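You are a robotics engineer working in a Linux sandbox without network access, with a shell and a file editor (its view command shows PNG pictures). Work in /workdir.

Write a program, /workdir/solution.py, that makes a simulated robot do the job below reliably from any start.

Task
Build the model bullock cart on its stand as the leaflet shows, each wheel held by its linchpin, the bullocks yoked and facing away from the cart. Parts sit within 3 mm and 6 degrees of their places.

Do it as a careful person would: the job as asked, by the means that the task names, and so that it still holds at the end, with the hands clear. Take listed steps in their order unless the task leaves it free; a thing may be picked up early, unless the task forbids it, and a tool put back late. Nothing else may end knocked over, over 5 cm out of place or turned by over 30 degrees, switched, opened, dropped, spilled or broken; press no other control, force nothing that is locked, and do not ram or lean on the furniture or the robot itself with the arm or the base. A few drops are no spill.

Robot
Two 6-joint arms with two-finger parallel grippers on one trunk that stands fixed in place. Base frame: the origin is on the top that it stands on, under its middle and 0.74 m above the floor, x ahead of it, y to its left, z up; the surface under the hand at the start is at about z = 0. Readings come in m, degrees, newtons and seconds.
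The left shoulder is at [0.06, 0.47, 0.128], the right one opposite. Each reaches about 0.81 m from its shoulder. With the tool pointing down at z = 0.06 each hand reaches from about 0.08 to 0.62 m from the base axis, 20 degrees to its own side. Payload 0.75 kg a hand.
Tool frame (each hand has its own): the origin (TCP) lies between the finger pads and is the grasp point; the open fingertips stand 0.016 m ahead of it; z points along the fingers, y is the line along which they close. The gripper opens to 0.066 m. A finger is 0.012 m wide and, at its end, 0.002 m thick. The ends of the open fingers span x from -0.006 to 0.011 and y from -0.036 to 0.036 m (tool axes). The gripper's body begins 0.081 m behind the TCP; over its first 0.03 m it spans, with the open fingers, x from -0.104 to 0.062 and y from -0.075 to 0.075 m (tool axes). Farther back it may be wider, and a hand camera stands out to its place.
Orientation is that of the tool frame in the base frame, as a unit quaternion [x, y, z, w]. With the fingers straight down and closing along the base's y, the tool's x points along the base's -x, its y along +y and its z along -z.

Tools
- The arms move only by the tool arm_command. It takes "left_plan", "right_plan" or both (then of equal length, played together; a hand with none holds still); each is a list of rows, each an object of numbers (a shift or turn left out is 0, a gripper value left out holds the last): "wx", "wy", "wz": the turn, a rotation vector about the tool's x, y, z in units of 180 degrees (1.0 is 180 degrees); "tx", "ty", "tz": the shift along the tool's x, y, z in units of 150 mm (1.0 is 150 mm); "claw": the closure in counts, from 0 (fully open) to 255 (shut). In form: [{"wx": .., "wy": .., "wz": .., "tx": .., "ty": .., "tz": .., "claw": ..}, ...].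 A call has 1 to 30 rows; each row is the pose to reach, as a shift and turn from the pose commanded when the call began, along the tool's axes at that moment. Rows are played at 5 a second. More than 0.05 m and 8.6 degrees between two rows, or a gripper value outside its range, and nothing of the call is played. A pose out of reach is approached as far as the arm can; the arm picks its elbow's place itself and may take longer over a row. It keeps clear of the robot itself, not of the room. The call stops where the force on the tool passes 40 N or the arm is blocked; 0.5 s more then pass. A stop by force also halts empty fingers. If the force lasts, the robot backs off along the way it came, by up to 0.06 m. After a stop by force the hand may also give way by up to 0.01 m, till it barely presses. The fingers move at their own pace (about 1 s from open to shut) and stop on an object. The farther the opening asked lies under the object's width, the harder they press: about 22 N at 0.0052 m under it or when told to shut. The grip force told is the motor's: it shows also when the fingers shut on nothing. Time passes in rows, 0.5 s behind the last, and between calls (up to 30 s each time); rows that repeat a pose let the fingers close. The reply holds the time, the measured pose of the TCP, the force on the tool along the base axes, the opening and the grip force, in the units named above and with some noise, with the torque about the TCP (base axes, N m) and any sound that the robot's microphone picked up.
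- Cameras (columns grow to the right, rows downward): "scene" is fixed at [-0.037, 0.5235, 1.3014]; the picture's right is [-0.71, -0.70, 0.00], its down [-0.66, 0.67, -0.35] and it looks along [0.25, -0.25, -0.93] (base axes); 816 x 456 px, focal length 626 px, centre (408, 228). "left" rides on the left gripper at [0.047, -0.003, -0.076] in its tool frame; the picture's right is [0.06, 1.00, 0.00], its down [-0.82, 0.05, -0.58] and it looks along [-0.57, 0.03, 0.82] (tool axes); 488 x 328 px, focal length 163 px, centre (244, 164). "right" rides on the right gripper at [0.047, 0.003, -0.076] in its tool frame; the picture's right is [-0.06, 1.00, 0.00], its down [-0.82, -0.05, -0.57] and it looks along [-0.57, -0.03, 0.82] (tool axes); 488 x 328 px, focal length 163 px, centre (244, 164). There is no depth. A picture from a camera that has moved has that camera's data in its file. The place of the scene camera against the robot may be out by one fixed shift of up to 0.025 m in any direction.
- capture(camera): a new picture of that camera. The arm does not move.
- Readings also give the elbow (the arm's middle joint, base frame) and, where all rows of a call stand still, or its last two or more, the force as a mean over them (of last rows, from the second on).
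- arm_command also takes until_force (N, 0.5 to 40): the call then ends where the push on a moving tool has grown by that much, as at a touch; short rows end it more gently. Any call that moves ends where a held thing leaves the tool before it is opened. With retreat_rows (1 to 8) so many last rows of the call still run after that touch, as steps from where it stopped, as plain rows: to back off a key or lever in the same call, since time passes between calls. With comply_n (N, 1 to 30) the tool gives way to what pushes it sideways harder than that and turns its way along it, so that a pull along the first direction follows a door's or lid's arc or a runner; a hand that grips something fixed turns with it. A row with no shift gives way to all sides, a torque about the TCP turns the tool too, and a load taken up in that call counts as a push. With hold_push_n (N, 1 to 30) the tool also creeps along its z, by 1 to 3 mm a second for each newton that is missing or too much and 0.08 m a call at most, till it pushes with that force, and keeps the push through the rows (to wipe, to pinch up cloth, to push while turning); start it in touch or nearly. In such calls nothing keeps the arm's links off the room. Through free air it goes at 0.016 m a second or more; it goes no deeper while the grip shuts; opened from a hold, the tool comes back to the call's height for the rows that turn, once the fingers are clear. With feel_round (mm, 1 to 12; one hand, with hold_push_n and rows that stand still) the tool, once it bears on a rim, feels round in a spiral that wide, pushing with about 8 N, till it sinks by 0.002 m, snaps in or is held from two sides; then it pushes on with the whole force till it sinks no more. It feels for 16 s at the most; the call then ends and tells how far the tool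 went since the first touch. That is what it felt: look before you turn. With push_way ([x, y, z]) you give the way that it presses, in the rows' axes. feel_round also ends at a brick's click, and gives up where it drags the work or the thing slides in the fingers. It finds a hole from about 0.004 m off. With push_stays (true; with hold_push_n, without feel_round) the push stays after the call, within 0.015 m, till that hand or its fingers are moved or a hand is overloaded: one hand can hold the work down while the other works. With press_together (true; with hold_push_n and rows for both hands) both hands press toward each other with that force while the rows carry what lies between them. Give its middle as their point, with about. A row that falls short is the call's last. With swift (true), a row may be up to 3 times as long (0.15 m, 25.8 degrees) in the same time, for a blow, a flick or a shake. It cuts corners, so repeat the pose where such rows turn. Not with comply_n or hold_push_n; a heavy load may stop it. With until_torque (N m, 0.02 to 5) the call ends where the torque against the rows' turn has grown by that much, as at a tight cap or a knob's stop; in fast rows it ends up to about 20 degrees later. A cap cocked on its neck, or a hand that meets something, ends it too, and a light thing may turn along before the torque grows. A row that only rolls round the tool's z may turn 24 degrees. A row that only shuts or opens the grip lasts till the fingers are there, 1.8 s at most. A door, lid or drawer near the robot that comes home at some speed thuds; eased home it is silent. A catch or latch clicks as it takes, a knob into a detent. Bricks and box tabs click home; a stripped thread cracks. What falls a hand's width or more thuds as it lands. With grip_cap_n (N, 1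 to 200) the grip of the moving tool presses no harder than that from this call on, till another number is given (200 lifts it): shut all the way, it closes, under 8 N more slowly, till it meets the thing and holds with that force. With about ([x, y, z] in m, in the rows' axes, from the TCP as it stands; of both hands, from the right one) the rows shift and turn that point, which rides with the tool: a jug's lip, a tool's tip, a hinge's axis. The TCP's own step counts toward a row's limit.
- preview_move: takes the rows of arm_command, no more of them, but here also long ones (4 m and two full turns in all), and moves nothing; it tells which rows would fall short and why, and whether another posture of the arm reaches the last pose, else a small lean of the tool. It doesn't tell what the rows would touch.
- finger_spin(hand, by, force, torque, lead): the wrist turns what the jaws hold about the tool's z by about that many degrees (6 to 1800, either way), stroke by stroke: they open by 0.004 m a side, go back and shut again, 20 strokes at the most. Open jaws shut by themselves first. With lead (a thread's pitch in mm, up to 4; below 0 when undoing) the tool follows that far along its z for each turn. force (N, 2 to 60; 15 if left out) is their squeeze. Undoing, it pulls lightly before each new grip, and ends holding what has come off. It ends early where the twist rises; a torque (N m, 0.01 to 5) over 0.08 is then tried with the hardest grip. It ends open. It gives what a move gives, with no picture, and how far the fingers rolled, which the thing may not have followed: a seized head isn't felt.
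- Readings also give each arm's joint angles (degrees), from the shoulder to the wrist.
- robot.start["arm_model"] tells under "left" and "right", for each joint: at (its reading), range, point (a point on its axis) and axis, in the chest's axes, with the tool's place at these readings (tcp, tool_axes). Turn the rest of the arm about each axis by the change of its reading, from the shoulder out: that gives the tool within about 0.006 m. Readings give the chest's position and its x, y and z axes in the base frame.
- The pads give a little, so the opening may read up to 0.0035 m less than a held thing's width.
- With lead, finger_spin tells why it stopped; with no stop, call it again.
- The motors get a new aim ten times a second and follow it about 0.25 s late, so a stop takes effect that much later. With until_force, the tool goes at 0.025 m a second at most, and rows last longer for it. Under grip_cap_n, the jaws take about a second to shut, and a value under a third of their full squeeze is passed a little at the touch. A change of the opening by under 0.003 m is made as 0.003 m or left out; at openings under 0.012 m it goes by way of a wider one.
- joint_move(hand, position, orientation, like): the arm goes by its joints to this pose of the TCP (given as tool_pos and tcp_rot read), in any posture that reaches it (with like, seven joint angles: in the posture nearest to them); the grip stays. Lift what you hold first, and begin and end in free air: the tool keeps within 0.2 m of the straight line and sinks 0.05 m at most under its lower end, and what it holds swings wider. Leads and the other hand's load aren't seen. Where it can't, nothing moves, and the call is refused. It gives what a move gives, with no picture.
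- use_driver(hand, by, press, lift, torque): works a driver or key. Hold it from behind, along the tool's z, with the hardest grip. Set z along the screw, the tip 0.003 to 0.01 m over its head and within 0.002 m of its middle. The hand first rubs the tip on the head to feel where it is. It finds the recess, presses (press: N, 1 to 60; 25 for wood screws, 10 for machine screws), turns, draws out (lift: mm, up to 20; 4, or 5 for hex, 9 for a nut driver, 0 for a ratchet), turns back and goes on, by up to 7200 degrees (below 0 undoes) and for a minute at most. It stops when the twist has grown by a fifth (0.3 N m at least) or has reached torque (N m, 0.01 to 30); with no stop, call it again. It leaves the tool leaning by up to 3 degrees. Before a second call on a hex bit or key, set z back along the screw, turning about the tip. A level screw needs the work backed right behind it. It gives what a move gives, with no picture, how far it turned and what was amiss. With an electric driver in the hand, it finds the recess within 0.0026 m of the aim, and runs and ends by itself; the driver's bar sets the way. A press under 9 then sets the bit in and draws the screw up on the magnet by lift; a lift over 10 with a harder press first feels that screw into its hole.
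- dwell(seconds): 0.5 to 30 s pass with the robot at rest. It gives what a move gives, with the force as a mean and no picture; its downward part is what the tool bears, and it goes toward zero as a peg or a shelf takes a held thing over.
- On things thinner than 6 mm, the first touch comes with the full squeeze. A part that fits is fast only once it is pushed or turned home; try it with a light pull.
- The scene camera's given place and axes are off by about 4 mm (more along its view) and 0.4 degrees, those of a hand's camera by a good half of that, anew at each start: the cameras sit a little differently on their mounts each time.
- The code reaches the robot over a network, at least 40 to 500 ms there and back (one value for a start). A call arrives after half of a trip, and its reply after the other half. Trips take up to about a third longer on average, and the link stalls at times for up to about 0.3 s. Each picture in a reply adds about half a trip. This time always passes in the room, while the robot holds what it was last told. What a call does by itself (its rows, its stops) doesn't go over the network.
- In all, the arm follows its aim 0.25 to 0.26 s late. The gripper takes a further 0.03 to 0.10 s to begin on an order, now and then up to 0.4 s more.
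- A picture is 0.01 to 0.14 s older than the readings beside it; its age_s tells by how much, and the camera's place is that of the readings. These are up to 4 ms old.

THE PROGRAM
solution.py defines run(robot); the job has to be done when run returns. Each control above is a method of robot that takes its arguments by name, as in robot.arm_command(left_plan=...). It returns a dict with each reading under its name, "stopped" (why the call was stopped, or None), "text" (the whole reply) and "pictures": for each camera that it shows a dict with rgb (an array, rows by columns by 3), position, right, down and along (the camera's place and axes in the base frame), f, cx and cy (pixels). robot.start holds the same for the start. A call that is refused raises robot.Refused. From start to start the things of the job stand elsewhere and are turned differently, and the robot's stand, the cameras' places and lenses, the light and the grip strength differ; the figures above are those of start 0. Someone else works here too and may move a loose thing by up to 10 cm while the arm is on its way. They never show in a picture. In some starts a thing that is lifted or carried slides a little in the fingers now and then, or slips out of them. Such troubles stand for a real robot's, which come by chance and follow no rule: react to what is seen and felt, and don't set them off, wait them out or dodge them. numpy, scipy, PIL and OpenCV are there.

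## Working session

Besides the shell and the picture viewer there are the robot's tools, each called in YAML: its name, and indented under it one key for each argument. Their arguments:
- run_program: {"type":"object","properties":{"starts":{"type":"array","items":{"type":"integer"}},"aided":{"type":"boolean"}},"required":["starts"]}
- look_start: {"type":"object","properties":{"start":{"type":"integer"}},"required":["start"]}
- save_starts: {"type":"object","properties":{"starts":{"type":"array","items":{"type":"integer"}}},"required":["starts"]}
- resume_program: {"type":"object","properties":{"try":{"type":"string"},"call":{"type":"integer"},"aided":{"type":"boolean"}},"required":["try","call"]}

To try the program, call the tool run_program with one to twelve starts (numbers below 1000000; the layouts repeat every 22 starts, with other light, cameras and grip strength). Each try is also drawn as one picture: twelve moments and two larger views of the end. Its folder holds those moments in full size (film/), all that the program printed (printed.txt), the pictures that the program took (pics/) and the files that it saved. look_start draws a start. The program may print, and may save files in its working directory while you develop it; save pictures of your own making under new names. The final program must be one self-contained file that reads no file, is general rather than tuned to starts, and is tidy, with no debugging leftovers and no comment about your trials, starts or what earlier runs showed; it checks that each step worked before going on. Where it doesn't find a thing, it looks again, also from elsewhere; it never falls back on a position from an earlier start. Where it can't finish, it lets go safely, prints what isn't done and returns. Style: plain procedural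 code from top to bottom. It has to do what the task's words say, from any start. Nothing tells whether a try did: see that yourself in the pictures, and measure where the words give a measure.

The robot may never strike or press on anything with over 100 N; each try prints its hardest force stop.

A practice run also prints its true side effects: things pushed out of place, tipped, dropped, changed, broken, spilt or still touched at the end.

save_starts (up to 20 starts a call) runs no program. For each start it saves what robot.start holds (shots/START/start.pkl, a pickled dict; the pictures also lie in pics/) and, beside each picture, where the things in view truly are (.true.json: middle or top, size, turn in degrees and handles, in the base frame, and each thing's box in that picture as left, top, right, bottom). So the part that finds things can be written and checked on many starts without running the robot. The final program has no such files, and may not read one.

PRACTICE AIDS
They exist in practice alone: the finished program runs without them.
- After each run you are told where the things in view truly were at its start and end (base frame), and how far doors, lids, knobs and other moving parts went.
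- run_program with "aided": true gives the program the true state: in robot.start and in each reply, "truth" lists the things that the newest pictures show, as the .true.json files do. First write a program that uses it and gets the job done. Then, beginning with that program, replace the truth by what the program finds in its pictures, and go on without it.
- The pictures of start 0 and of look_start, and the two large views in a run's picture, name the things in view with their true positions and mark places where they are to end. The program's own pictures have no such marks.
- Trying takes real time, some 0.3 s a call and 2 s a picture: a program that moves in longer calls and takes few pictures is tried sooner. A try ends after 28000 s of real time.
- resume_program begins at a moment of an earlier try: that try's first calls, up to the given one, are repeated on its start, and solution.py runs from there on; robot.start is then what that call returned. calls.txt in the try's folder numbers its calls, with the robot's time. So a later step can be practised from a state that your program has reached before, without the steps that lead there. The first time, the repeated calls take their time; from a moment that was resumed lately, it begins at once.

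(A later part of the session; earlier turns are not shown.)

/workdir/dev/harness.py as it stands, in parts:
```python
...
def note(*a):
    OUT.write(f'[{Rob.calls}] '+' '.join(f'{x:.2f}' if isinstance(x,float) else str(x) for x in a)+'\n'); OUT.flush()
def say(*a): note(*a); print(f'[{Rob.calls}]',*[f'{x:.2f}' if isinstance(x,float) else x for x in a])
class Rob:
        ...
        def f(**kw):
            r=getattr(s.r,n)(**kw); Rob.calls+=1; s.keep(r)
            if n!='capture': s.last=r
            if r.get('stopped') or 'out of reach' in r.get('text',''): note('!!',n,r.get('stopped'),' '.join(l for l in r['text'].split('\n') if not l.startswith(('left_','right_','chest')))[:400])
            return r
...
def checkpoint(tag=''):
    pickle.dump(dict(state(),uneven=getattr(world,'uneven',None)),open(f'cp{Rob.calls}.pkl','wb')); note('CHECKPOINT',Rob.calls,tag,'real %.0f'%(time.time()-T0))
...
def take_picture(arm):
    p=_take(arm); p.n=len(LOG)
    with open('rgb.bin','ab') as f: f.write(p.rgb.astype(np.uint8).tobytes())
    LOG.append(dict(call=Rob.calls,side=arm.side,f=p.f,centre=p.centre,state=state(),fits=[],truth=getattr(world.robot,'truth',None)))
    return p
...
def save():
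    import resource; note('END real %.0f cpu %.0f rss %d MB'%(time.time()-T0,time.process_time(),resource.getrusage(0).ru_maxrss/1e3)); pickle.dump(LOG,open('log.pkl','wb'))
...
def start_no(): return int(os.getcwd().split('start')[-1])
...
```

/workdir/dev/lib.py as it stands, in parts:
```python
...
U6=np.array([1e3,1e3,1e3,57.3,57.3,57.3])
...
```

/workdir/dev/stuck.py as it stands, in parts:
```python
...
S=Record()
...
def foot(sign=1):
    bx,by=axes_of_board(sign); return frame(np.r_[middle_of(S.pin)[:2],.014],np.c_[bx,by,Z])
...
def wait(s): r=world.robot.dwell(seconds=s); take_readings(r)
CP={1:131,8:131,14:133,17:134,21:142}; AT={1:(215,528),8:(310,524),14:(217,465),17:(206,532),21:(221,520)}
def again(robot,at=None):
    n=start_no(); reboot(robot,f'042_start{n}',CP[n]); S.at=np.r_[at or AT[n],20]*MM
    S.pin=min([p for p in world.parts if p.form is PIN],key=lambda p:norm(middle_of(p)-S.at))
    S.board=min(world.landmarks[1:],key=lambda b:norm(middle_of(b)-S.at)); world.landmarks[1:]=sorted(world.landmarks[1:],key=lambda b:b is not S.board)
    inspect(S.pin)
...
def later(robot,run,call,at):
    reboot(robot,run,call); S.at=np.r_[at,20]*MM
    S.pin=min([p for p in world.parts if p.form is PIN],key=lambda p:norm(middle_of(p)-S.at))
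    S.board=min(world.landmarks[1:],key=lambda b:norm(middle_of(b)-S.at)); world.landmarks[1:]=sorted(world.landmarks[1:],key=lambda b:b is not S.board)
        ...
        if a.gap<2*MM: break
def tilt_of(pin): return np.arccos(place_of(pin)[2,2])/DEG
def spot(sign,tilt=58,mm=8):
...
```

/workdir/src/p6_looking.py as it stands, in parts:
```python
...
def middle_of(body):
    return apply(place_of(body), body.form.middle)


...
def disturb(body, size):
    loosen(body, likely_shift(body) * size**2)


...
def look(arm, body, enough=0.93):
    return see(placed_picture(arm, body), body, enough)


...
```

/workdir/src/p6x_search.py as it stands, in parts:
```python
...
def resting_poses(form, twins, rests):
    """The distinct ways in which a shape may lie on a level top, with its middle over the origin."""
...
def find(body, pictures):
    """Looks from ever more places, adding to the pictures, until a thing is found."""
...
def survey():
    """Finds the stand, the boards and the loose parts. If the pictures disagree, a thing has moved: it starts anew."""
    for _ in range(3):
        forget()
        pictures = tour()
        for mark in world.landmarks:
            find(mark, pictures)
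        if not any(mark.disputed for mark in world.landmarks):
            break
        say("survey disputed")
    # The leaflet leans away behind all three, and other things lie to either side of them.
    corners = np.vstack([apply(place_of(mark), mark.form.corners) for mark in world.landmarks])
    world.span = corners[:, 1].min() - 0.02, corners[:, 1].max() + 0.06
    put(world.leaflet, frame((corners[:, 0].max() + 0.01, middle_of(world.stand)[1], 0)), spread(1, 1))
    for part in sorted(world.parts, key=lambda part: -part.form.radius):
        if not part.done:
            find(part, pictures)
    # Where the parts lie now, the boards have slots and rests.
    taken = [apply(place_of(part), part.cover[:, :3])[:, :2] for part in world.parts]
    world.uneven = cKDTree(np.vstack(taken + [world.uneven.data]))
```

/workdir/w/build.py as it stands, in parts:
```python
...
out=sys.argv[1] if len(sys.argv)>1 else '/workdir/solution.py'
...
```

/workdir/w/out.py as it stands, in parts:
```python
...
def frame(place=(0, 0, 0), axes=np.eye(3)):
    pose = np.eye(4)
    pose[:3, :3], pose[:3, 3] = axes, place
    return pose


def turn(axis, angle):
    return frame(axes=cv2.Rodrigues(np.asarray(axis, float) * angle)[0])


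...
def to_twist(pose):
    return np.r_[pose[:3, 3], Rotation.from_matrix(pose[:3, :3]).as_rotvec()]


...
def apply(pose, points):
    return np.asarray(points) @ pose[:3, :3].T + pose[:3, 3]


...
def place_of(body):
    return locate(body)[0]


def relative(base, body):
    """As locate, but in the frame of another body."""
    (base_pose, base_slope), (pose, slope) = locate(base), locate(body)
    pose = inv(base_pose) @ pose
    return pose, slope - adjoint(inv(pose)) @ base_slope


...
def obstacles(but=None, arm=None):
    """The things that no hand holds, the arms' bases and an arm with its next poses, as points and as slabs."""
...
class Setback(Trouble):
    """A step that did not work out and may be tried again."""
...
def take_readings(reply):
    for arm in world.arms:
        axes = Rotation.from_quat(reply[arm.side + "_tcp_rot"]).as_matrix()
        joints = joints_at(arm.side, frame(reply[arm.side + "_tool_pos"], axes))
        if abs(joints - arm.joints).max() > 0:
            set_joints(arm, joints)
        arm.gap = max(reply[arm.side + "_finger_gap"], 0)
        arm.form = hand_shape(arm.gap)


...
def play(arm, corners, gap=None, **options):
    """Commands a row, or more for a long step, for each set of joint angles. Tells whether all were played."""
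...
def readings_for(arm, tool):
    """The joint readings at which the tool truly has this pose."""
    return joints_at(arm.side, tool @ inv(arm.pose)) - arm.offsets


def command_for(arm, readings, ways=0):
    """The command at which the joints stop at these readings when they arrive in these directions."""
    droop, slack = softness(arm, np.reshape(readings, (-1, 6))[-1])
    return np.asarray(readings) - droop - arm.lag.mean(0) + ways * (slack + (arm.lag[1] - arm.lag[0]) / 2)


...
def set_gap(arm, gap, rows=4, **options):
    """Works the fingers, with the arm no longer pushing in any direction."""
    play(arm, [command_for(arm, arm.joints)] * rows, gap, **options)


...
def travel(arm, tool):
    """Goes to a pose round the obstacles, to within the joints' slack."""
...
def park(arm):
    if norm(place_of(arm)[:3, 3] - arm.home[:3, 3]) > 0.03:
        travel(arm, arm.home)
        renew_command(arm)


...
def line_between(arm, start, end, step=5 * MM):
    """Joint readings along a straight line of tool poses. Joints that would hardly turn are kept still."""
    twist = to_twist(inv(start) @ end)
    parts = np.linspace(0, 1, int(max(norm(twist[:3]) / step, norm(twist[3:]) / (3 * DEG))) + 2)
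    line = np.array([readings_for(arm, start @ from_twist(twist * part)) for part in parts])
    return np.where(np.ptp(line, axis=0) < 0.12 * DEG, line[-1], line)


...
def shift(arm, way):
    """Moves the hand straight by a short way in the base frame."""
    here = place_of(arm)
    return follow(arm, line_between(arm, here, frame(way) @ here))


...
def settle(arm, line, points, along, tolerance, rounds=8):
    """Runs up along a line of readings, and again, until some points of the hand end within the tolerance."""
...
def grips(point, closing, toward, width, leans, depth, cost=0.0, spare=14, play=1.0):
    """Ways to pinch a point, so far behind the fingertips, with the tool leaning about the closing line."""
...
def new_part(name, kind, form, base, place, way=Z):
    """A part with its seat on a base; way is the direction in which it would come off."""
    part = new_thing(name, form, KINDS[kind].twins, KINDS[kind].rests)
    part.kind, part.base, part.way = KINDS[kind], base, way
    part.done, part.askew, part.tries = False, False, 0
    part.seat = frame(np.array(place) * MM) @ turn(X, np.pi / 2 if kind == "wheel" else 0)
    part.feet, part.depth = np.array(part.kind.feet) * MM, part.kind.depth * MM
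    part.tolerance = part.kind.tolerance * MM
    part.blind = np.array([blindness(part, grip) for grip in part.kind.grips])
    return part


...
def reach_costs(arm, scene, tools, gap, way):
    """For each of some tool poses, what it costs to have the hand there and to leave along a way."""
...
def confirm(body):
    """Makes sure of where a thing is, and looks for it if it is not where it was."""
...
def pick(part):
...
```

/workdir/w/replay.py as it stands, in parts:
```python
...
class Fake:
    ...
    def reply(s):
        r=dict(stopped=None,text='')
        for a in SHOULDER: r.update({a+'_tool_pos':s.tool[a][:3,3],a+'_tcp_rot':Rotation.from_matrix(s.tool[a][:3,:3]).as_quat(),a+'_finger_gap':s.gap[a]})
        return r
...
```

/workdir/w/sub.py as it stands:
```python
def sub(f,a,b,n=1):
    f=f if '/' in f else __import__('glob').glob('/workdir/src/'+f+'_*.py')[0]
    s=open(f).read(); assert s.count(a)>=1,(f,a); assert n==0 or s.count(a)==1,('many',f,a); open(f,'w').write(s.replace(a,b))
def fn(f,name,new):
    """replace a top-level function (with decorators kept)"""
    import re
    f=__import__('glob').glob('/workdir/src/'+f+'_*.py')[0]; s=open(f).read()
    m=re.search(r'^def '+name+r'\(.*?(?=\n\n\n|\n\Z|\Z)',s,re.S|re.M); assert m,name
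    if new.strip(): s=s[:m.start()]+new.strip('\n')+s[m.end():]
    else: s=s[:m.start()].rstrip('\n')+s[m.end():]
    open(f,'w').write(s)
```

```bash
cd /workdir && cat src/p8x_pins.py | head -30; sed -n 135,215p src/p7_planning.py; cat dev/lib.py | head -20; grep -n "p8x\|glob" w/build.py w/sub.py
```

```text
# ---------------------------------------------------------------- setting a linchpin upright
# A linchpin has play in its hole and topples across the axle. Once its head has been eased
# a little past the middle, friction holds it there.

HEAD = 28 * MM * Z
MOST_LEAN, PAST_MIDDLE = 1.8 * MM, 1.1 * MM
ROUND_HEAD, CLEAR_OF_HEAD = 12.6 * MM, 26 * MM


def lean_of(arm, pin):
    """How far the head of a seated linchpin stands off its hole, toward the front of the cart."""
    for _ in range(3):
        put_in_seat(pin)
        if look(arm, pin, 0):
            note("lean", (apply(pin.pose, HEAD) - apply(pin.seat, HEAD)) / MM, vagueness(pin, world.stand, [HEAD]) / MM, true_tilt(pin))
            return apply(pin.pose, HEAD)[0] - pin.seat[0, 3]
    raise Setback("the %s cannot be made out in its hole" % pin.name)


def plan_nudge(pin):
    """An arm and a pose in the cart's frame with the fingers before and behind the head, the camera outward."""
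    tools = np.array([grip.tool for grip in grips(apply(pin.seat, HEAD) / MM, X, -Z, 0, range(-50, 51, 10), 0)])
    inward, scene = tools[:, 1, 0] * pin.seat[1, 3] < 0, obstacles(pin)
    costs = [reach_costs(arm, scene, place_of(world.stand) @ tools, CLEAR_OF_HEAD, 25 * MM * Z) for arm in world.arms]
    costs = vary(np.array(costs) + 1.5 * inward, pin)
    a, t = np.unravel_index(costs.argmin(), costs.shape)
    note("nudge", a, costs[a][t], tools[t][:3, 2], inward[t])
    if np.isinf(costs.min()):
# ---------------------------------------------------------------- planning

STAND_OFF, LET_GO, PASS_COST = 18 * MM, 7 * MM, 2.5


def crowding(clear, least):
    """A cost for balls that are close to something; infinite if one is closer than least."""
    nearest = clear.min(-1)
    cost = np.log1p(np.exp(-np.maximum(clear, 0) / (1.5 * MM)).sum(-1) / 4) + np.clip(2 - nearest / MM, 0, 2)
    return np.where(nearest < least, np.inf, cost)


def cheapest(costs, count):
    return np.argsort(costs)[:min(count, np.isfinite(costs).sum())]


def reach_costs(arm, scene, tools, gap, way):
    """For each of some tool poses, what it costs to have the hand there and to leave along a way."""
    cover, costs = hand_balls(gap), np.full(len(tools), np.inf)
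    rough = np.maximum(strain(arm, tools), strain(arm, frame(1.4 * way) @ tools)) + 1 + tools[:, 2, 2]
    rough += np.maximum(norm(tools[:, :3, 3] - SHOULDER[arm.side], axis=1) - 0.56, 0) / 0.04
    best = cheapest(rough, 300)
    best = best[cheapest(rough[best] + crowding(clearances(scene, tools[best], cover[::7]), 0.5 * MM), 10)]
    costs[best] = rough[best]
    for part, least, weight in ((0, 0.5 * MM, 1), (0.2, 1 * MM, 0.4), (0.5, 1.2 * MM, 0.4), (1, 1.2 * MM, 0.4)):
        best = best[np.isfinite(costs[best])]
        costs[best] += weight * crowding(clearances(scene, frame(way * part) @ tools[best], cover), least)
    return costs


def seat_costs(arm, part, grip, scene):
    base = place_of(part.base)
    way = base[:3, :3] @ part.way * (part.depth + STAND_OFF)
    return grip.cost + reach_costs(arm, scene, base @ part.seat @ part.twins @ grip.tool, grip.width + LET_GO, way)


@lru_cache(200)
def pass_costs(kind, give):
    """For each grip and twin, what it costs to take a part from a hand that has the grip give."""
    giver = np.vstack([hand_balls(give.width - 1 * MM), hand_balls(give.width + LET_GO)])
    scene = Record(tree=cKDTree(giver[:, :3]), slabs=[], floor=0)
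    costs = np.full((len(kind.grips), len(kind.twins)), np.inf)
    for row, take in zip(costs, kind.grips):
        tools = inv(give.tool) @ np.array(kind.twins) @ take.tool
        apart = tools[:, 2, 2] < np.cos(55 * DEG)
        if apart.any():
            shut = hand_balls(take.width - 1 * MM)[1:-len(PALM_BALLS):2]
            clear = clearances(scene, tools[apart], np.vstack([shut, hand_balls(opening(take))[::2]]), -9)
            clear[:, -len(PALM_BALLS) // 2:] -= 12 * MM
            row[apart] = PASS_COST + take.cost + crowding(clear, 2.5 * MM) + 0.3 * abs(tools[apart, 2, 2] + 0.2)
    return costs


def costs_to_finish(part, passes):
    """For each arm and grip, the cost of seating the part after at most so many hand-overs."""
    scene, grips = obstacles(part), part.kind.grips
    costs = {arm: part.blind + [seat_costs(arm, part, grip, scene).min() for grip in grips] for arm in world.arms}
    for _ in range(passes):
        steps = np.array([pass_costs(part.kind, give).min(1) for give in grips])
        costs = {arm: np.minimum(costs[arm], (steps + costs[arm.other]).min(1)) for arm in world.arms}
    return costs


def vary(costs, part):
    """After failures, the choice is left more and more to chance."""
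    return costs + world.chance.uniform(0, min(0.5 * part.tries, 2), np.shape(costs))


def grip_like(grip, **changes):
    return Record(**{**vars(grip), **changes})


def pick_options(arm, part, grip, freedom, scene, way):
    """The costs of a grip on each twin; with some freedom also askew, and with more from any side and opened less.

    The part turns to fit as the fingers shut.
    """
    askew, twins = min(12 * DEG, 4 * MM / grip.width), np.tile(part.twins, (1 + 12 * freedom, 1, 1))
    ranges = np.array([0, 0, 0, askew, 8 * DEG, askew]) * freedom
    if freedom > 1:
        twins, grip = world.chance.choice(twins, 800), grip_like(grip, spare=7 * MM)
import glob,pickle,sys,time
for _f in sorted(glob.glob('/workdir/src/p*.py')): exec(compile(open(_f).read(),_f,'exec'))
np.set_printoptions(precision=2,suppress=True,linewidth=200)
U6=np.array([1e3,1e3,1e3,57.3,57.3,57.3])
def mkpic(p):
    R=Rotation.from_matrix(np.array([p['right'],p['down'],p['along']],float).T).as_matrix()
    return Record(rgb=np.ascontiguousarray(p['rgb']),f=p['f'],centre=np.array([p['cx']-.5,p['cy']-.5]),paints={},given=frame(p['position'],R))
def draw(pic,EE,s=2,crop=None,text='',r=None):
    im=cv2.resize(pic.rgb[...,::-1].astype(np.uint8),None,fx=s,fy=s,interpolation=cv2.INTER_CUBIC)
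    for E in EE:
        for i,p in enumerate(E.uv):
            ok=E.good[i] if hasattr(E,'good') else None
            cv2.circle(im,tuple(int(round(x)) for x in((p+.5)*s-.5)*16),int(16*(r or 0.5+s/8)),(255,255,0) if ok is None else (0,255,0) if ok else (255,0,255),-1,cv2.LINE_AA,4)
    if crop is not None:
        c=[int(max(0,v)*s) for v in crop]; im=im[c[1]:c[3],c[0]:c[2]].copy()
    if im.size==0: im=np.zeros((20,20,3),np.uint8)
    cv2.putText(im,text,(3,14),0,.5,(0,0,0),3); cv2.putText(im,text,(3,14),0,.5,(255,255,255),1)
    return im
def tile(ims,cols,out='/workdir/w/a.png'):
    ims=list(ims); H=max(i.shape[0] for i in ims); W=max(i.shape[1] for i in ims)
w/build.py:2:import glob,re,sys,ast,builtins
w/build.py:4:text=open('/workdir/src/head.txt').read()+''.join(open(f).read() for f in sorted(glob.glob('/workdir/src/p*.py')))
w/sub.py:2:    f=f if '/' in f else __import__('glob').glob('/workdir/src/'+f+'_*.py')[0]
w/sub.py:7:    f=__import__('glob').glob('/workdir/src/'+f+'_*.py')[0]; s=open(f).read()
```

```bash
cd /workdir && cat > src/p8y_stuck.py <<'E'


# ---------------------------------------------------------------- freeing a linchpin that is stuck in its board
# A pin that is driven into the wood beside the holes cannot be pulled: the board comes with it. It does
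# give way along the board, so it is tipped over, and then its head is pressed down to lever the shaft out.

BOARD_TOP, COLLAR = 14 * MM, 12.7 * MM * Z
PIN_HOLES = np.array([(-80, 20), (-80, 80), (80, -20), (80, -80)]) * MM


def tilt_of(pin):
    return np.arccos(np.clip(place_of(pin)[2, 2], -1, 1))


def board_holding(part):
    """The board in whose wood a part is stuck, if it is."""
    for board in world.landmarks[1:]:
        tip = relative(board, part)[0][:3, 3]
        buried = (abs(tip) < (0.145, 0.13, BOARD_TOP - 1 * MM)).all() and tilt_of(part) < 75 * DEG
        in_hole = tilt_of(part) < 12 * DEG and norm(PIN_HOLES - tip[:2], axis=1).min() < 8 * MM
        if part.form is PIN and buried and not in_hole:
            return board
    return None


def foot_of(pin, board):
    """A frame on the board under a pin's collar, with x along the board as the pin leans or else ahead."""
    top, pose = place_of(board) @ frame(BOARD_TOP * Z), place_of(pin)
    along = top[:3, 0] * np.sign(top[:3, 0] @ (pose[:3, 2] + 0.25 * X))
    return frame(np.r_[apply(pose, COLLAR)[:2], top[2, 3]], np.c_[along, np.cross(Z, along), Z])


def hover_at(pin, board, tools, gap):
    """Brings a hand down to the best of some poses in the frame of a pin's foot. Gives the arm and that pose."""
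    def tool(height):
        return frame(height * MM * Z) @ foot_of(pin, board) @ tools[choice]

    scene = obstacles(pin)
    costs = np.array([reach_costs(arm, scene, foot_of(pin, board) @ tools, gap, 25 * MM * Z) for arm in world.arms])
    if np.isinf(costs.min()):
        raise Setback("no room to work the %s loose" % pin.name)
    side, choice = np.unravel_index(costs.argmin(), costs.shape)
    arm = world.arms[side]
    park(arm.other)
    set_gap(arm, max(gap, 12 * MM))
    travel(arm, tool(32))
    settle(arm, line_between(arm, tool(32), tool(22)), FINGERTIPS, 0.6, 1.5 * MM, 3)
    if look(arm, pin) is False:
        raise Setback("the %s is not where it was" % pin.name)
    set_gap(arm, gap)
    settle(arm, line_between(arm, tool(20), tool(0)), FINGERTIPS, 0.8, 0.7 * MM, 4)
    note("# hover", choice, costs[side], to_twist(inv(tool(0)) @ place_of(arm)) * U6)
    return arm, tool(0)


def bear_down(arm, start, way, force, step):
    """Moves the hand along a way in short steps, until it pushes down with some force."""
    line, idle = line_between(arm, start, frame(way) @ start, step), arm.push
    for command in command_for(arm, line[1:], np.sign(line[-1] - line[0])):
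        went = play(arm, [command] * 2)
        probe("down", (place_of(arm) - start)[:3, 3] / MM)  # dev
        if not went or arm.push - idle > force:
            break


def tip_over(pin, board):
    """One finger holds the board down before the pin, while the other closes on the back of its head."""
    wide, narrow, lean = 27 * MM, 15 * MM, turn(Y, 20 * DEG)
    between = frame(np.array([12, 0, 2.5]) * MM) @ lean @ frame(-wide / 2 * X)
    arm, tool = hover_at(pin, board, between @ np.array([grip.tool for grip in grips((0, 0, 0), X, -Z, 0, [0], 0)]), wide)
    bear_down(arm, tool, -14 * MM * Z, 12, 1 * MM)
    tool, pressed, closing = place_of(arm), arm.command - arm.joints, (foot_of(pin, board) @ lean)[:3, 0]
    for gap in np.linspace(wide, narrow, 4)[1:]:
        play(arm, [readings_for(arm, frame(closing * (wide - gap) / 2) @ tool) + pressed] * 3, gap)
        probe("close", (place_of(arm) - tool)[:3, 3] / MM)  # dev
    shift(arm, 35 * MM * Z)
    for _ in range(2):
        world.robot.dwell(seconds=30)
        probe("dwell")  # dev


def press_flat(pin, board):
    """Presses on the head of a leaning pin with the groove between the fingertips."""
    aside = (-1) ** pin.presses * 1.2
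    tools = [grip.tool for grip in grips((15, aside, 22), Y, -Z, 0, [0], 0)]
    arm, tool = hover_at(pin, board, np.array(tools), 3 * MM)
    bear_down(arm, tool, foot_of(pin, board)[:3, :3] @ (-5 * MM, 0, -14 * MM), 20, 1.5 * MM)
    shift(arm, 35 * MM * Z)
    pin.presses += 1


def work_loose(pin, board):
    """Takes the next step in freeing a pin, and finds it again."""
    note("# stuck", relative(board, pin)[0][:3, 3] / MM, tilt_of(pin) / DEG)
    axes = frame(axes=foot_of(pin, board)[:3, :3])
    tipped = [axes @ turn(Y, tilt * DEG) for tilt in (15, 27, 39, 49, 57)]
    tipped = [frame((BOARD_TOP + 5.8 * MM - SUPPORT) * Z) @ pose @ frame(-PIN.middle) for pose in tipped]
    for part in world.parts:
        if part.form is PIN:
            part.rests = resting_poses(PIN, part.twins, part.kind.rests) + tipped
    try:
        (tip_over if tilt_of(pin) < 25 * DEG else press_flat)(pin, board)
    finally:
        disturb(board, 3)
    find(pin, [])
    probe("found", middle_of(pin) / MM, tilt_of(pin) / DEG)  # dev
E
python3 - <<'E'
import sys; sys.path.insert(0,'/workdir/w')
from sub import *
sub('p5','''        arm.gap = max(reply[arm.side + "_finger_gap"], 0)
''','''        arm.gap, arm.push = max(reply[arm.side + "_finger_gap"], 0), reply[arm.side + "_force"][2]
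''')
sub('p7','part.done, part.askew, part.tries = False, False, 0','part.done, part.askew, part.tries, part.presses = False, False, 0, 0')
sub('p9','''        if not part.done:
            pick(part)
''','''        if board_holding(part):
            work_loose(part, board_holding(part))
        elif not part.done:
            pick(part)
''')
E
cat >> dev/harness.py <<'E'
PROBE=[True]
def probe(tag,*more):
    if not PROBE[0] or not getattr(world.robot,'truth',None): return
    a=world.arms[0]; take_picture(a); r=world.robot.last; f=lambda t:f"{np.round(np.array(t['centre'])*1e3).astype(int)} t{t['tilt']}"
    P=sorted([t for t in world.robot.truth if 'linchpin' in t['name']],key=lambda t:norm(t['centre']-place_of(a)[:3,3])); b=[t for t in world.robot.truth if 'wheel board' in t['name']]
    note(tag,*[np.round(m,1) for m in more],"tip gap %.0f"%(a.gap/MM),"F",np.round(r["left_force"]).astype(int),"pin",f(P[0]) if P else None,"B",*([np.round(np.array(b[0]['centre'][:2])*1e3).astype(int),int(b[0]['yaw'])] if b else []))
lib.probe=probe
E
cat >> dev/stuck.py <<'E'
def trial(robot,run=None,call=None,at=None,rounds=6):
    n=start_no(); later(robot,run or f'042_start{n}',call or CP[n],at or AT[n]); pin=S.pin
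    for k in range(rounds):
        try:
            confirm(pin); b=board_holding(pin)
            if not b: say('free after',k,middle_of(pin)/MM,tilt_of(pin)/DEG); break
            checkpoint('stuck'); work_loose(pin,b)
        except Setback as s: note('# SETB',s)
    checkpoint('end')
E
sed -i 's/^def tilt_of(pin): return np.arccos(place_of(pin)\[2,2\])\/DEG//' dev/stuck.py
cat > solution.py <<'E'
import sys; sys.path.insert(0,'/workdir/dev')
from stuck import *
def run(robot):
  try: trial(robot,rounds=4)
  finally: save()
E
python3 -c "
import sys; sys.path.insert(0,'dev')
from stuck import *"; grep -n "dev\|note" w/build.py | head
```

```text
5:L=[l for l in text.split('\n') if not re.match(r'\s*(note|log_fit|log_try|checkpoint|say)\(',l) and not l.endswith('# dev')]
```

resume_program:
  try: "042_start8"
  call: 131
  aided: true

```text
start 8: the program ran to its end; ended at 694 s after 157 calls; force stops 3, the hardest at 40 N; side effects: none; picture: runs/055_start8/film.png
truly, at the start (base frame, m): cart stand middle [0.313, 0.203, 0.04], turned -95.0 degrees; cart wheel middle [0.397, 0.523, 0.044], turned 1.0 degrees; brass linchpin middle [0.31, 0.524, 0.02], turned -15.0 degrees; cart side rail middle [0.4, -0.089, 0.026], turned -84.0 degrees; cart wheel middle [0.399, 0.448, 0.044], turned 1.0 degrees; brass linchpin middle [0.258, 0.465, 0.023], turned -89.0 degrees; cart side rail middle [0.406, -0.144, 0.026], turned -84.0 degrees; white toy bullock middle [0.39, 0.368, 0.047], turned -89.0 degrees; black toy bullock middle [0.393, -0.03, 0.047], turned -84.0 degrees; cart bed middle [0.322, 0.028, 0.035], turned -84.0 degrees; cart yoke middle [0.252, -0.11, 0.027], turned -84.0 degrees; green peg doll middle [0.382,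 0.611, 0.021], turned -102.0 degrees; cart body board middle [0.326, -0.052, 0.011], turned -84.0 degrees; green cloth middle [0.388, -0.278, 0.024], its own corners [[0.388, -0.267, 0.001], [0.304, -0.326, 0.002], [0.439, -0.246, 0.033], [0.515, -0.295, 0.001]], 17% lying open; cart leaflet middle [0.603, 0.141, 0.133], turned -90.0 degrees; cart wheel board middle [0.339, 0.447, 0.007], turned -89.0 degrees
truly, at the end (base frame, m): cart stand middle [0.313, 0.203, 0.04], turned -95.0 degrees; cart wheel middle [0.373, 0.153, 0.057], turned -5.0 degrees; cart side rail middle [0.4, -0.089, 0.026], turned -84.0 degrees; cart wheel middle [0.382, 0.241, 0.057], turned 174.0 degrees; brass linchpin middle [0.249, 0.457, 0.023], turned -85.0 degrees; cart side rail middle [0.406, -0.144, 0.026], turned -84.0 degrees; white toy bullock middle [0.386, 0.369, 0.047], turned -85.0 degrees; black toy bullock middle [0.393, -0.03, 0.047], turned -84.0 degrees; cart bed middle [0.322, 0.028, 0.035], turned -84.0 degrees; cart yoke middle [0.252, -0.11, 0.027], turned -84.0 degrees; cart wheel board middle [0.33, 0.443, 0.007], turned -85.0 degrees; yellow plug middle [0.259, -0.434, 0.02], turned -90.0 degrees; yellow plug middle [0.259, -0.392, 0.02], turned -90.0 degrees; green plug middle [0.259, -0.476, 0.02], turned -90.0 degrees; green plug middle [0.259, -0.518, 0.02], turned -90.0 degrees; yellow lead middle [0.381, -0.413, 0.016]
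```

```bash
cd /workdir && cat > w/s.sh <<'E'
for r in "$@"; do echo "== $r"; grep -E " tip |!!|SETB|free after|\] at |^\[[0-9]+\] #" runs/$r/notes.txt | sed -e 's/  */ /g' -e 's/\[ /[/g' -e 's/ tip gap/ g/' -e 's/!! arm_command stopped.*passed its limit.*/!! 40N/' | cut -c1-${W:-125}; done
E
sh w/s.sh 055_start8
```

```text
== 055_start8
[133] # stuck [-27.12 77.75 -0.38] 1.02
[139] # hover 1 [0.5 0.5] [0.52 -0.34 -0.31 0.17 0.09 0.1 ]
[141] down [0.4 -0.5 -1. ] g 27 F [0 1 5] pin [311 524 20] t1 B [339 447] -89
[143] down [0.2 -0.8 -2.3] g 27 F [2 0 5] pin [311 524 20] t1 B [339 447] -89
[145] down [-0.1 -0.8 -2.6] g 27 F [1 1 4] pin [311 524 20] t1 B [339 447] -89
[147] down [-0. -0.7 -2.8] g 27 F [6 1 10] pin [311 524 20] t1 B [339 447] -89
[149] down [0.1 -0.7 -2.8] g 27 F [-1 0 12] pin [311 524 20] t0 B [339 447] -89
[151] down [0.2 -0.7 -2.8] g 27 F [0 0 14] pin [311 524 20] t1 B [339 447] -89
[153] down [0.3 -0.7 -2.9] g 26 F [-5 -2 16] pin [311 524 20] t0 B [339 447] -89
[155] down [0.4 -0.7 -2.9] g 26 F [-5 -2 18] pin [311 524 20] t1 B [339 447] -89
[157] close [1.6 -0.1 -0.9] g 22 F [-8 -1 20] pin [311 524 21] t1 B [339 447] -89
[158] !! 40N
[160] close [1.7 1.1 -1.4] g 19 F [1 1 -1] pin [312 524 20] t11 B [339 447] -89
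[161] !! 40N
[163] close [2.2 1. -2.1] g 15 F [1 0 -1] pin [313 524 20] t15 B [340 447] -89
[166] dwell g 15 F [2 1 -3] pin [309 524 20] t19 B [338 447] -89
[168] dwell g 15 F [1 0 -1] pin [310 524 20] t21 B [338 447] -89
[173] found [324.9 521.3 18.6] 15.40 g 15 F [10 2 0] pin [310 524 20] t20 B [338 447] -89
[175] # stuck [-32.39 80.22 -0.05] 16.85
[183] # hover 1 [0.49 0.49] [-0.44 0.24 0.11 0.13 0.03 0.09]
[185] down [-0.5 0.6 -1.2] g 27 F [2 0 4] pin [308 524 20] t22 B [337 447] -88
[187] down [-0.6 0.1 -2.2] g 27 F [0 0 4] pin [308 524 20] t22 B [337 447] -88
[189] down [-0.2 0.4 -2.9] g 27 F [0 -1 6] pin [308 524 20] t22 B [337 447] -88
[191] down [-0. 0.3 -3. ] g 26 F [2 1 10] pin [309 524 21] t22 B [337 447] -88
[193] down [0. 0.3 -3. ] g 26 F [-3 -1 12] pin [309 524 21] t22 B [337 447] -88
[195] down [0. 0.4 -3.1] g 26 F [-3 0 14] pin [309 524 22] t21 B [337 447] -88
[197] down [0. 0.4 -3.1] g 26 F [-1 0 17] pin [309 524 22] t21 B [337 447] -88
[199] close [1.1 -0.1 -1. ] g 22 F [-6 -2 16] pin [309 524 23] t21 B [337 447] -88
[201] close [2.5 0. -1.5] g 18 F [-8 -2 16] pin [309 524 23] t21 B [337 447] -88
[203] close [3.8 0. -2.2] g 14 F [-8 -3 17] pin [311 524 22] t33 B [337 447] -88
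[206] dwell g 15 F [2 0 -1] pin [305 522 21] t25 B [335 445] -87
[208] dwell g 15 F [0 -1 0] pin [305 522 21] t23 B [335 445] -87
[213] found [320.2 519.7 18.8] 15.50 g 15 F [8 4 2] pin [305 522 20] t22 B [335 445] -87
[215] # stuck [-32.99 78.24 2.61] 22.46
[223] # hover 1 [0.49 0.49] [0.32 0.39 -0.07 0.06 0.03 0.08]
[225] down [-0.3 -0.2 -1.5] g 27 F [1 1 4] pin [304 522 20] t18 B [334 445] -87
[227] down [-0.4 -0.2 -1.8] g 27 F [1 0 4] pin [304 522 20] t18 B [334 445] -87
[229] down [0. -0.4 -2.7] g 26 F [2 0 7] pin [304 522 20] t18 B [334 445] -87
[231] down [0.2 -0.4 -2.7] g 26 F [2 0 11] pin [304 522 21] t18 B [334 445] -87
[233] down [0.3 -0.4 -2.8] g 26 F [2 -1 13] pin [304 522 21] t18 B [334 445] -87
[235] down [0.4 -0.4 -3. ] g 26 F [1 -2 18] pin [305 522 22] t18 B [334 445] -87
[237] close [0.9 -0.1 -0.8] g 22 F [-4 -2 17] pin [305 522 22] t18 B [334 445] -87
[239] close [2.3 0.3 -1.5] g 18 F [-8 -3 18] pin [305 522 23] t17 B [334 445] -87
[241] close [3.6 0.4 -2.1] g 14 F [-8 -2 18] pin [306 522 22] t26 B [334 445] -87
[244] dwell g 14 F [2 0 -1] pin [302 521 21] t24 B [332 444] -86
[246] dwell g 14 F [0 0 0] pin [302 520 20] t22 B [332 444] -86
[251] found [317.4 518.2 18.6] 15.00 g 14 F [1 0 4] pin [302 520 20] t22 B [332 444] -86
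[253] # stuck [-29.83 78.16 1.9 ] 18.18
[259] # hover 1 [0.49 0.49] [-0.24 -0.4 -0.24 -0.03 0.01 0.22]
[261] down [0.3 0.2 -1.1] g 26 F [2 0 5] pin [302 520 20] t21 B [332 444] -86
[263] down [0.2 0.2 -2.1] g 26 F [2 0 3] pin [302 520 20] t21 B [332 444] -86
[265] down [0.2 0.2 -2.6] g 26 F [0 0 8] pin [302 520 21] t20 B [332 444] -86
[267] down [0.3 0.1 -2.8] g 26 F [1 -1 10] pin [302 520 21] t20 B [332 444] -86
[269] down [0.4 0.1 -2.9] g 26 F [1 -1 12] pin [303 520 21] t20 B [332 444] -86
[271] down [0.5 0.1 -2.9] g 26 F [1 0 17] pin [303 520 22] t20 B [332 444] -86
[273] close [1.2 0. -0.7] g 22 F [-4 -1 16] pin [303 520 22] t20 B [332 444] -86
[275] close [2.6 0.1 -1.4] g 18 F [-9 -3 19] pin [303 520 23] t20 B [332 444] -86
[276] !! 40N
[278] close [3.5 0.9 -2. ] g 14 F [2 -1 -1] pin [305 521 22] t28 B [332 444] -86
[281] dwell g 14 F [2 0 -2] pin [300 520 21] t25 B [330 444] -85
[283] dwell g 14 F [1 0 0] pin [299 519 21] t23 B [330 443] -85
[288] found [262.1 456.8 21.4] 0.70 g 14 F [10 0 1] pin [249 457 23] t2 B [330 443] -85
```

```bash
cd /workdir && ls runs/055_start8/cp*; cat >> dev/stuck.py <<'E'
def hold(force,times,secs):
    pin=S.pin; board=board_holding(pin); wide,lean=27*MM,turn(Y,20*DEG); between=frame(np.array([12,0,2.5])*MM)@lean@frame(-wide/2*X)
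    arm,tool=hover_at(pin,board,between@np.array([g.tool for g in grips((0,0,0),X,-Z,0,[0],0)]),wide)
    PROBE[0]=False; bear_down(arm,tool,-14*MM*Z,force,1*MM); PROBE[0]=True
    for k in range(times): wait(secs); probe('hold')
E
cat > solution.py <<'E'
import sys; sys.path.insert(0,'/workdir/dev')
from stuck import *
def run(robot):
  try: later(robot,'055_start8',176,(310,524)); hold(12,12,5); checkpoint('held')
  finally: save()
E
```

```text
runs/055_start8/cp133.pkl
runs/055_start8/cp175.pkl
runs/055_start8/cp215.pkl
runs/055_start8/cp253.pkl
runs/055_start8/cp288.pkl
```

```bash
cd /workdir && sed -i 's/,176,/,175,/' solution.py
```

```text
(no output)
```

resume_program:
  try: "055_start8"
  call: 175
  aided: true

```text
start 8: the program ran to its end; ended at 485 s after 40 calls; force stops 2, the hardest at 40 N; side effects: cart board left is still touched; picture: runs/056_start8/film.png
truly, at the start (base frame, m): cart stand middle [0.313, 0.203, 0.04], turned -95.0 degrees; cart wheel middle [0.397, 0.523, 0.044], turned 1.0 degrees; brass linchpin middle [0.31, 0.524, 0.02], turned -15.0 degrees; cart side rail middle [0.4, -0.089, 0.026], turned -84.0 degrees; cart wheel middle [0.399, 0.448, 0.044], turned 1.0 degrees; brass linchpin middle [0.258, 0.465, 0.023], turned -89.0 degrees; cart side rail middle [0.406, -0.144, 0.026], turned -84.0 degrees; white toy bullock middle [0.39, 0.368, 0.047], turned -89.0 degrees; black toy bullock middle [0.393, -0.03, 0.047], turned -84.0 degrees; cart bed middle [0.322, 0.028, 0.035], turned -84.0 degrees; cart yoke middle [0.252, -0.11, 0.027], turned -84.0 degrees; green peg doll middle [0.382, 0.611, 0.021], turned -102.0 degrees; cart body board middle [0.326, -0.052, 0.011], turned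 -84.0 degrees; green cloth middle [0.388, -0.278, 0.024], its own corners [[0.388, -0.267, 0.001], [0.304, -0.326, 0.002], [0.439, -0.246, 0.033], [0.515, -0.295, 0.001]], 17% lying open; cart leaflet middle [0.603, 0.141, 0.133], turned -90.0 degrees; cart wheel board middle [0.339, 0.447, 0.007], turned -89.0 degrees
truly, at the end (base frame, m): cart stand middle [0.313, 0.203, 0.04], turned -95.0 degrees; cart wheel middle [0.373, 0.153, 0.057], turned -5.0 degrees; brass linchpin middle [0.314, 0.525, 0.03], turned -4.0 degrees; cart side rail middle [0.4, -0.089, 0.026], turned -84.0 degrees; cart wheel middle [0.382, 0.241, 0.057], turned 174.0 degrees; brass linchpin middle [0.256, 0.464, 0.023], turned -88.0 degrees; cart side rail middle [0.406, -0.144, 0.026], turned -84.0 degrees; white toy bullock middle [0.389, 0.37, 0.047], turned -88.0 degrees; black toy bullock middle [0.393, -0.03, 0.047], turned -84.0 degrees; cart bed middle [0.322, 0.028, 0.035], turned -84.0 degrees; cart yoke middle [0.252, -0.11, 0.027], turned -84.0 degrees; green peg doll middle [0.382, 0.611, 0.021], turned -102.0 degrees; cart wheel board middle [0.337, 0.448, 0.007], turned -88.0 degrees; yellow plug middle [0.259, -0.434, 0.02], turned -90.0 degrees; yellow plug middle [0.259, -0.392, 0.02], turned -90.0 degrees; white plug middle [0.259, 0.704, 0.02], turned -90.0 degrees
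```

```bash
cd /workdir && sh w/s.sh 056_start8
```

```text
== 056_start8
[184] # hover 1 [0.49 0.49] [0.37 1.23 -0.63 0.15 -0.08 -0.15]
[193] hold g 25 F [-3 -2 21] pin [309 525 24] t21 B [336 447] -88
[195] hold g 25 F [-3 -1 21] pin [309 525 26] t20 B [336 447] -88
[197] hold g 25 F [-3 -2 20] pin [310 525 28] t18 B [336 447] -88
[199] hold g 25 F [-3 -2 20] pin [312 525 28] t18 B [337 447] -88
[201] hold g 25 F [-3 -1 20] pin [313 525 28] t17 B [337 447] -88
[203] hold g 25 F [-3 -2 20] pin [314 525 29] t16 B [337 447] -88
[205] hold g 25 F [-3 -2 20] pin [314 525 30] t15 B [337 447] -88
[207] hold g 25 F [-4 -1 20] pin [314 525 30] t14 B [337 447] -88
[209] hold g 25 F [-4 -2 20] pin [314 525 30] t14 B [337 447] -88
[211] hold g 25 F [-2 -2 20] pin [314 525 30] t13 B [337 448] -88
[213] hold g 25 F [-4 -1 20] pin [314 525 30] t13 B [337 448] -88
[215] hold g 25 F [-3 -1 20] pin [314 525 30] t12 B [337 448] -88
```

```bash
cd /workdir; cat > solution.py <<'E'
import sys; sys.path.insert(0,'/workdir/dev')
from stuck import *
def run(robot):
  try:
    later(robot,'056_start8',215,(314,524)); a=world.arms[0]
    tool,pressed=place_of(a),a.command-a.joints; closing=tool[:3,1]*np.sign(tool[0,1])
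    for gap in (21,17,13,0):
        play(a,[readings_for(a,frame(closing*MM*(25-max(gap,13))/2*.5)@tool)+pressed]*3,gap*MM); probe('close')
    wait(2); probe('wait')
    for k in range(4): shift(a,Z*.004); probe('lift')
    checkpoint('lifted')
  finally: save()
E
```

```text
(no output)
```

resume_program:
  try: "056_start8"
  call: 215
  aided: true

```text
start 8: the program ran to its end; ended at 505 s after 18 calls; force stops 0; side effects: cart pin is still touched; picture: runs/057_start8/film.png
truly, at the start (base frame, m): cart stand middle [0.313, 0.203, 0.04], turned -95.0 degrees; cart wheel middle [0.397, 0.523, 0.044], turned 1.0 degrees; brass linchpin middle [0.31, 0.524, 0.02], turned -15.0 degrees; cart side rail middle [0.4, -0.089, 0.026], turned -84.0 degrees; cart wheel middle [0.399, 0.448, 0.044], turned 1.0 degrees; brass linchpin middle [0.258, 0.465, 0.023], turned -89.0 degrees; cart side rail middle [0.406, -0.144, 0.026], turned -84.0 degrees; white toy bullock middle [0.39, 0.368, 0.047], turned -89.0 degrees; black toy bullock middle [0.393, -0.03, 0.047], turned -84.0 degrees; cart bed middle [0.322, 0.028, 0.035], turned -84.0 degrees; cart yoke middle [0.252, -0.11, 0.027], turned -84.0 degrees; green peg doll middle [0.382, 0.611, 0.021], turned -102.0 degrees; cart body board middle [0.326, -0.052, 0.011], turned -84.0 degrees; green cloth middle [0.388, -0.278, 0.024], its own corners [[0.388, -0.267, 0.001], [0.304, -0.326, 0.002], [0.439, -0.246, 0.033], [0.515, -0.295, 0.001]], 17% lying open; cart leaflet middle [0.603, 0.141, 0.133], turned -90.0 degrees; cart wheel board middle [0.339, 0.447, 0.007], turned -89.0 degrees
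truly, at the end (base frame, m): cart stand middle [0.313, 0.203, 0.04], turned -95.0 degrees; cart wheel middle [0.373, 0.153, 0.057], turned -5.0 degrees; brass linchpin middle [0.313, 0.525, 0.041], turned -5.0 degrees; cart side rail middle [0.4, -0.089, 0.026], turned -84.0 degrees; cart wheel middle [0.382, 0.241, 0.057], turned 174.0 degrees; brass linchpin middle [0.255, 0.464, 0.023], turned -88.0 degrees; cart side rail middle [0.406, -0.144, 0.026], turned -84.0 degrees; white toy bullock middle [0.388, 0.37, 0.047], turned -87.0 degrees; black toy bullock middle [0.393, -0.03, 0.047], turned -84.0 degrees; cart bed middle [0.322, 0.028, 0.035], turned -84.0 degrees; cart yoke middle [0.252, -0.11, 0.027], turned -84.0 degrees; cart wheel board middle [0.335, 0.448, 0.007], turned -88.0 degrees; yellow plug middle [0.259, -0.434, 0.02], turned -90.0 degrees; yellow plug middle [0.259, -0.392, 0.02], turned -90.0 degrees; white plug middle [0.259, 0.704, 0.02], turned -90.0 degrees; green plug middle [0.259, -0.476, 0.02], turned -90.0 degrees
```

```bash
cd /workdir && sh w/s.sh 057_start8; cat > solution.py <<'E'
import sys; sys.path.insert(0,'/workdir/dev')
from stuck import *
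def run(robot):
  try: again(robot); hold(14,8,8); checkpoint('held')
  finally: save()
E
```

```text
== 057_start8
[217] close g 20 F [-3 -1 17] pin [314 525 30] t12 B [337 448] -88
[219] close g 16 F [-6 -2 15] pin [314 525 30] t12 B [337 448] -88
[221] close g 13 F [-5 -2 14] pin [314 525 30] t12 B [336 448] -88
[223] close g 7 F [1 0 11] pin [316 525 29] t18 B [337 448] -88
[225] wait g 7 F [1 -1 9] pin [316 525 30] t18 B [337 448] -88
[227] lift g 7 F [1 0 -12] pin [314 525 32] t17 B [336 448] -88
[229] lift g 6 F [0 -1 -7] pin [314 525 35] t20 B [335 448] -88
[231] lift g 6 F [0 -1 -7] pin [313 525 38] t20 B [335 448] -88
[233] lift g 6 F [1 -1 -8] pin [313 525 41] t20 B [335 448] -88
```

resume_program:
  try: "042_start14"
  call: 133
  aided: true

```text
start 14: the program ran to its end; ended at 350 s after 34 calls; force stops 0; side effects: cart board left is still touched; picture: runs/058_start14/film.png
truly, at the start (base frame, m): cart stand middle [0.327, 0.197, 0.04], turned -91.0 degrees; cart wheel middle [0.393, 0.521, 0.044], turned 1.0 degrees; brass linchpin middle [0.236, 0.608, 0.006], turned -137.0 degrees; cart side rail middle [0.403, -0.085, 0.026], turned -88.0 degrees; cart wheel middle [0.394, 0.446, 0.044], turned 1.0 degrees; brass linchpin middle [0.217, 0.465, 0.02], turned 97.0 degrees; cart side rail middle [0.406, -0.14, 0.026], turned -88.0 degrees; white toy bullock middle [0.384, 0.366, 0.047], turned -89.0 degrees; black toy bullock middle [0.401, -0.025, 0.047], turned -88.0 degrees; cart bed middle [0.333, 0.037, 0.035], turned -88.0 degrees; cart yoke middle [0.254, -0.096, 0.027], turned -88.0 degrees; green peg doll middle [0.254, 0.395, 0.025], turned -89.0 degrees; cart body board middle [0.332, -0.043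, 0.011], turned -88.0 degrees; green cloth middle [0.388, -0.278, 0.024], its own corners [[0.388, -0.267, 0.001], [0.304, -0.326, 0.002], [0.439, -0.246, 0.033], [0.515, -0.295, 0.001]], 17% lying open; cart leaflet middle [0.61, 0.19, 0.133], turned -90.0 degrees; cart wheel board middle [0.334, 0.445, 0.007], turned -89.0 degrees
truly, at the end (base frame, m): cart stand middle [0.327, 0.197, 0.04], turned -91.0 degrees; cart wheel middle [0.393, 0.241, 0.057], turned 178.0 degrees; brass linchpin middle [0.236, 0.608, 0.006], turned -137.0 degrees; cart side rail middle [0.403, -0.085, 0.026], turned -88.0 degrees; cart wheel middle [0.392, 0.152, 0.057], turned 179.0 degrees; brass linchpin middle [0.219, 0.465, 0.02], turned 97.0 degrees; cart side rail middle [0.406, -0.14, 0.026], turned -88.0 degrees; white toy bullock middle [0.384, 0.366, 0.047], turned -89.0 degrees; black toy bullock middle [0.401, -0.025, 0.047], turned -88.0 degrees; cart bed middle [0.333, 0.037, 0.035], turned -88.0 degrees; cart yoke middle [0.254, -0.096, 0.027], turned -88.0 degrees; green peg doll middle [0.254, 0.395, 0.025], turned -89.0 degrees; cart wheel board middle [0.334, 0.445, 0.007], turned -89.0 degrees; yellow plug middle [0.259, -0.434, 0.02], turned -90.0 degrees; yellow plug middle [0.259, -0.392, 0.02], turned -90.0 degrees; green plug middle [0.259, -0.476, 0.02], turned -90.0 degrees
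```

```bash
cd /workdir && sh w/s.sh 058_start14
```

```text
== 058_start14
[146] # hover 0 [0.61 0.61] [0.25 0.12 -0.32 -0.06 0.09 -0.21]
[153] hold g 26 F [-2 -1 21] pin [218 465 20] t0 B [334 445] -89
[155] hold g 26 F [-2 -2 22] pin [218 465 20] t0 B [334 445] -89
[157] hold g 26 F [-1 -1 21] pin [218 465 20] t1 B [334 445] -89
[159] hold g 26 F [-2 -1 21] pin [218 465 20] t0 B [334 445] -89
[161] hold g 26 F [-2 -1 22] pin [218 465 20] t0 B [334 445] -89
[163] hold g 26 F [-1 0 21] pin [219 465 20] t1 B [334 445] -89
[165] hold g 26 F [-2 -1 22] pin [219 465 20] t1 B [334 445] -89
[167] hold g 26 F [-2 -1 21] pin [219 465 20] t1 B [334 445] -89
```

```bash
cd /workdir && python3 - <<'E'
import sys; sys.path.insert(0,'/workdir/w')
from sub import *
fn('p8y','bear_down','''def bear_down(arm, way, force):
    """Moves the hand along a way in short steps, until it pushes down with some force."""
    here = place_of(arm)
    line = line_between(arm, here, frame(way) @ here, 1 * MM)
    for command in command_for(arm, line[1:], np.sign(line[-1] - line[0])):
        if arm.push > force or not play(arm, [command] * 2):
            break
    probe("down", (place_of(arm) - here)[:3, 3] / MM)  # dev
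''')
fn('p8y','tip_over','''def work_fingers(arm, gaps, closing):
    """Opens or closes the fingers in steps, while the one at the front stays pressed on the board."""
    for gap in gaps:
        step = readings_for(arm, frame(closing * (arm.gap - gap) / 2) @ place_of(arm)) - arm.joints
        if not play(arm, [arm.command + step] * 3, gap):
            bear_down(arm, -10 * MM * Z, 14)
        probe("fingers")  # dev


def draw_out(pin, board):
    """One finger holds the board down before the pin, while the other tips its head and then grips it."""
    wide, lean = 28 * MM, turn(Y, 20 * DEG)
    between = frame(np.array([13, 0, 2.5]) * MM) @ lean @ frame(-wide / 2 * X)
    arm = hover_at(pin, board, between @ np.array([grip.tool for grip in grips((0, 0, 0), X, -Z, 0, [0], 0)]), wide)
    closing = (foot_of(pin, board) @ lean)[:3, 0]
    bear_down(arm, -14 * MM * Z, 14)
    work_fingers(arm, np.array([24, 20, 16, 22, 28]) * MM, closing)
    bear_down(arm, -10 * MM * Z, 18)
    for _ in range(10):
        world.robot.dwell(seconds=8)
        disturb(pin, 1.5)
        seen = look(arm, pin)
        probe("hold", relative(board, pin)[0][:3, 3] / MM, tilt_of(pin) / DEG)  # dev
        if seen and relative(board, pin)[0][2, 3] > BOARD_TOP - 3 * MM:
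            work_fingers(arm, np.array([22, 16]) * MM, closing)
            play(arm, [arm.command] * 4, 0)
            probe("shut")  # dev
            shift(arm, 7 * MM * Z)
            probe("lifted")  # dev
            set_gap(arm, wide)
            break
    shift(arm, 35 * MM * Z)
    probe("off")  # dev
''')
sub('p8y','''    return arm, tool(0)
''','''    return arm
''')
sub('p8y',' Gives the arm and that pose.','')
sub('p8y','''    arm, tool = hover_at(pin, board, np.array(tools), 3 * MM)
    bear_down(arm, tool, foot_of(pin, board)[:3, :3] @ (-5 * MM, 0, -14 * MM), 20, 1.5 * MM)
''','''    arm = hover_at(pin, board, np.array(tools), 3 * MM)
    bear_down(arm, foot_of(pin, board)[:3, :3] @ (-5 * MM, 0, -14 * MM), 25)
''')
sub('p8y','(tip_over if tilt_of(pin) < 25 * DEG else press_flat)','(draw_out if tilt_of(pin) < 35 * DEG else press_flat)')
sub('p8y','''        disturb(board, 3)
''','''        disturb(board, 3)
        world.knocks = 0
''')
E
cat > solution.py <<'E'
import sys; sys.path.insert(0,'/workdir/dev')
from stuck import *
def run(robot):
  try: trial(robot,rounds=2)
  finally: save()
E
```

```text
(no output)
```

resume_program:
  try: "042_start14"
  call: 133
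  aided: true

```text
start 14: the program ran to its end; ended at 530 s after 142 calls; force stops 4, the hardest at 40 N; side effects: none; picture: runs/059_start14/film.png
truly, at the start (base frame, m): cart stand middle [0.327, 0.197, 0.04], turned -91.0 degrees; cart wheel middle [0.393, 0.521, 0.044], turned 1.0 degrees; brass linchpin middle [0.236, 0.608, 0.006], turned -137.0 degrees; cart side rail middle [0.403, -0.085, 0.026], turned -88.0 degrees; cart wheel middle [0.394, 0.446, 0.044], turned 1.0 degrees; brass linchpin middle [0.217, 0.465, 0.02], turned 97.0 degrees; cart side rail middle [0.406, -0.14, 0.026], turned -88.0 degrees; white toy bullock middle [0.384, 0.366, 0.047], turned -89.0 degrees; black toy bullock middle [0.401, -0.025, 0.047], turned -88.0 degrees; cart bed middle [0.333, 0.037, 0.035], turned -88.0 degrees; cart yoke middle [0.254, -0.096, 0.027], turned -88.0 degrees; green peg doll middle [0.254, 0.395, 0.025], turned -89.0 degrees; cart body board middle [0.332, -0.043, 0.011], turned -88.0 degrees; green cloth middle [0.388, -0.278, 0.024], its own corners [[0.388, -0.267, 0.001], [0.304, -0.326, 0.002], [0.439, -0.246, 0.033], [0.515, -0.295, 0.001]], 17% lying open; cart leaflet middle [0.61, 0.19, 0.133], turned -90.0 degrees; cart wheel board middle [0.334, 0.445, 0.007], turned -89.0 degrees
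truly, at the end (base frame, m): cart stand middle [0.327, 0.197, 0.04], turned -91.0 degrees; cart wheel middle [0.393, 0.241, 0.057], turned 178.0 degrees; brass linchpin middle [0.236, 0.608, 0.006], turned -137.0 degrees; cart side rail middle [0.403, -0.085, 0.026], turned -88.0 degrees; cart wheel middle [0.392, 0.152, 0.057], turned 179.0 degrees; brass linchpin middle [0.229, 0.463, 0.02], turned 97.0 degrees; cart side rail middle [0.406, -0.14, 0.026], turned -88.0 degrees; white toy bullock middle [0.389, 0.366, 0.047], turned -89.0 degrees; black toy bullock middle [0.401, -0.025, 0.047], turned -88.0 degrees; cart bed middle [0.333, 0.037, 0.035], turned -88.0 degrees; cart yoke middle [0.254, -0.096, 0.027], turned -88.0 degrees; green peg doll middle [0.26, 0.393, 0.025], turned -90.0 degrees; cart wheel board middle [0.339, 0.444, 0.007], turned -89.0 degrees; yellow plug middle [0.259, -0.434, 0.02], turned -90.0 degrees; yellow plug middle [0.259, -0.392, 0.02], turned -90.0 degrees; green plug middle [0.259, -0.476, 0.02], turned -90.0 degrees
```

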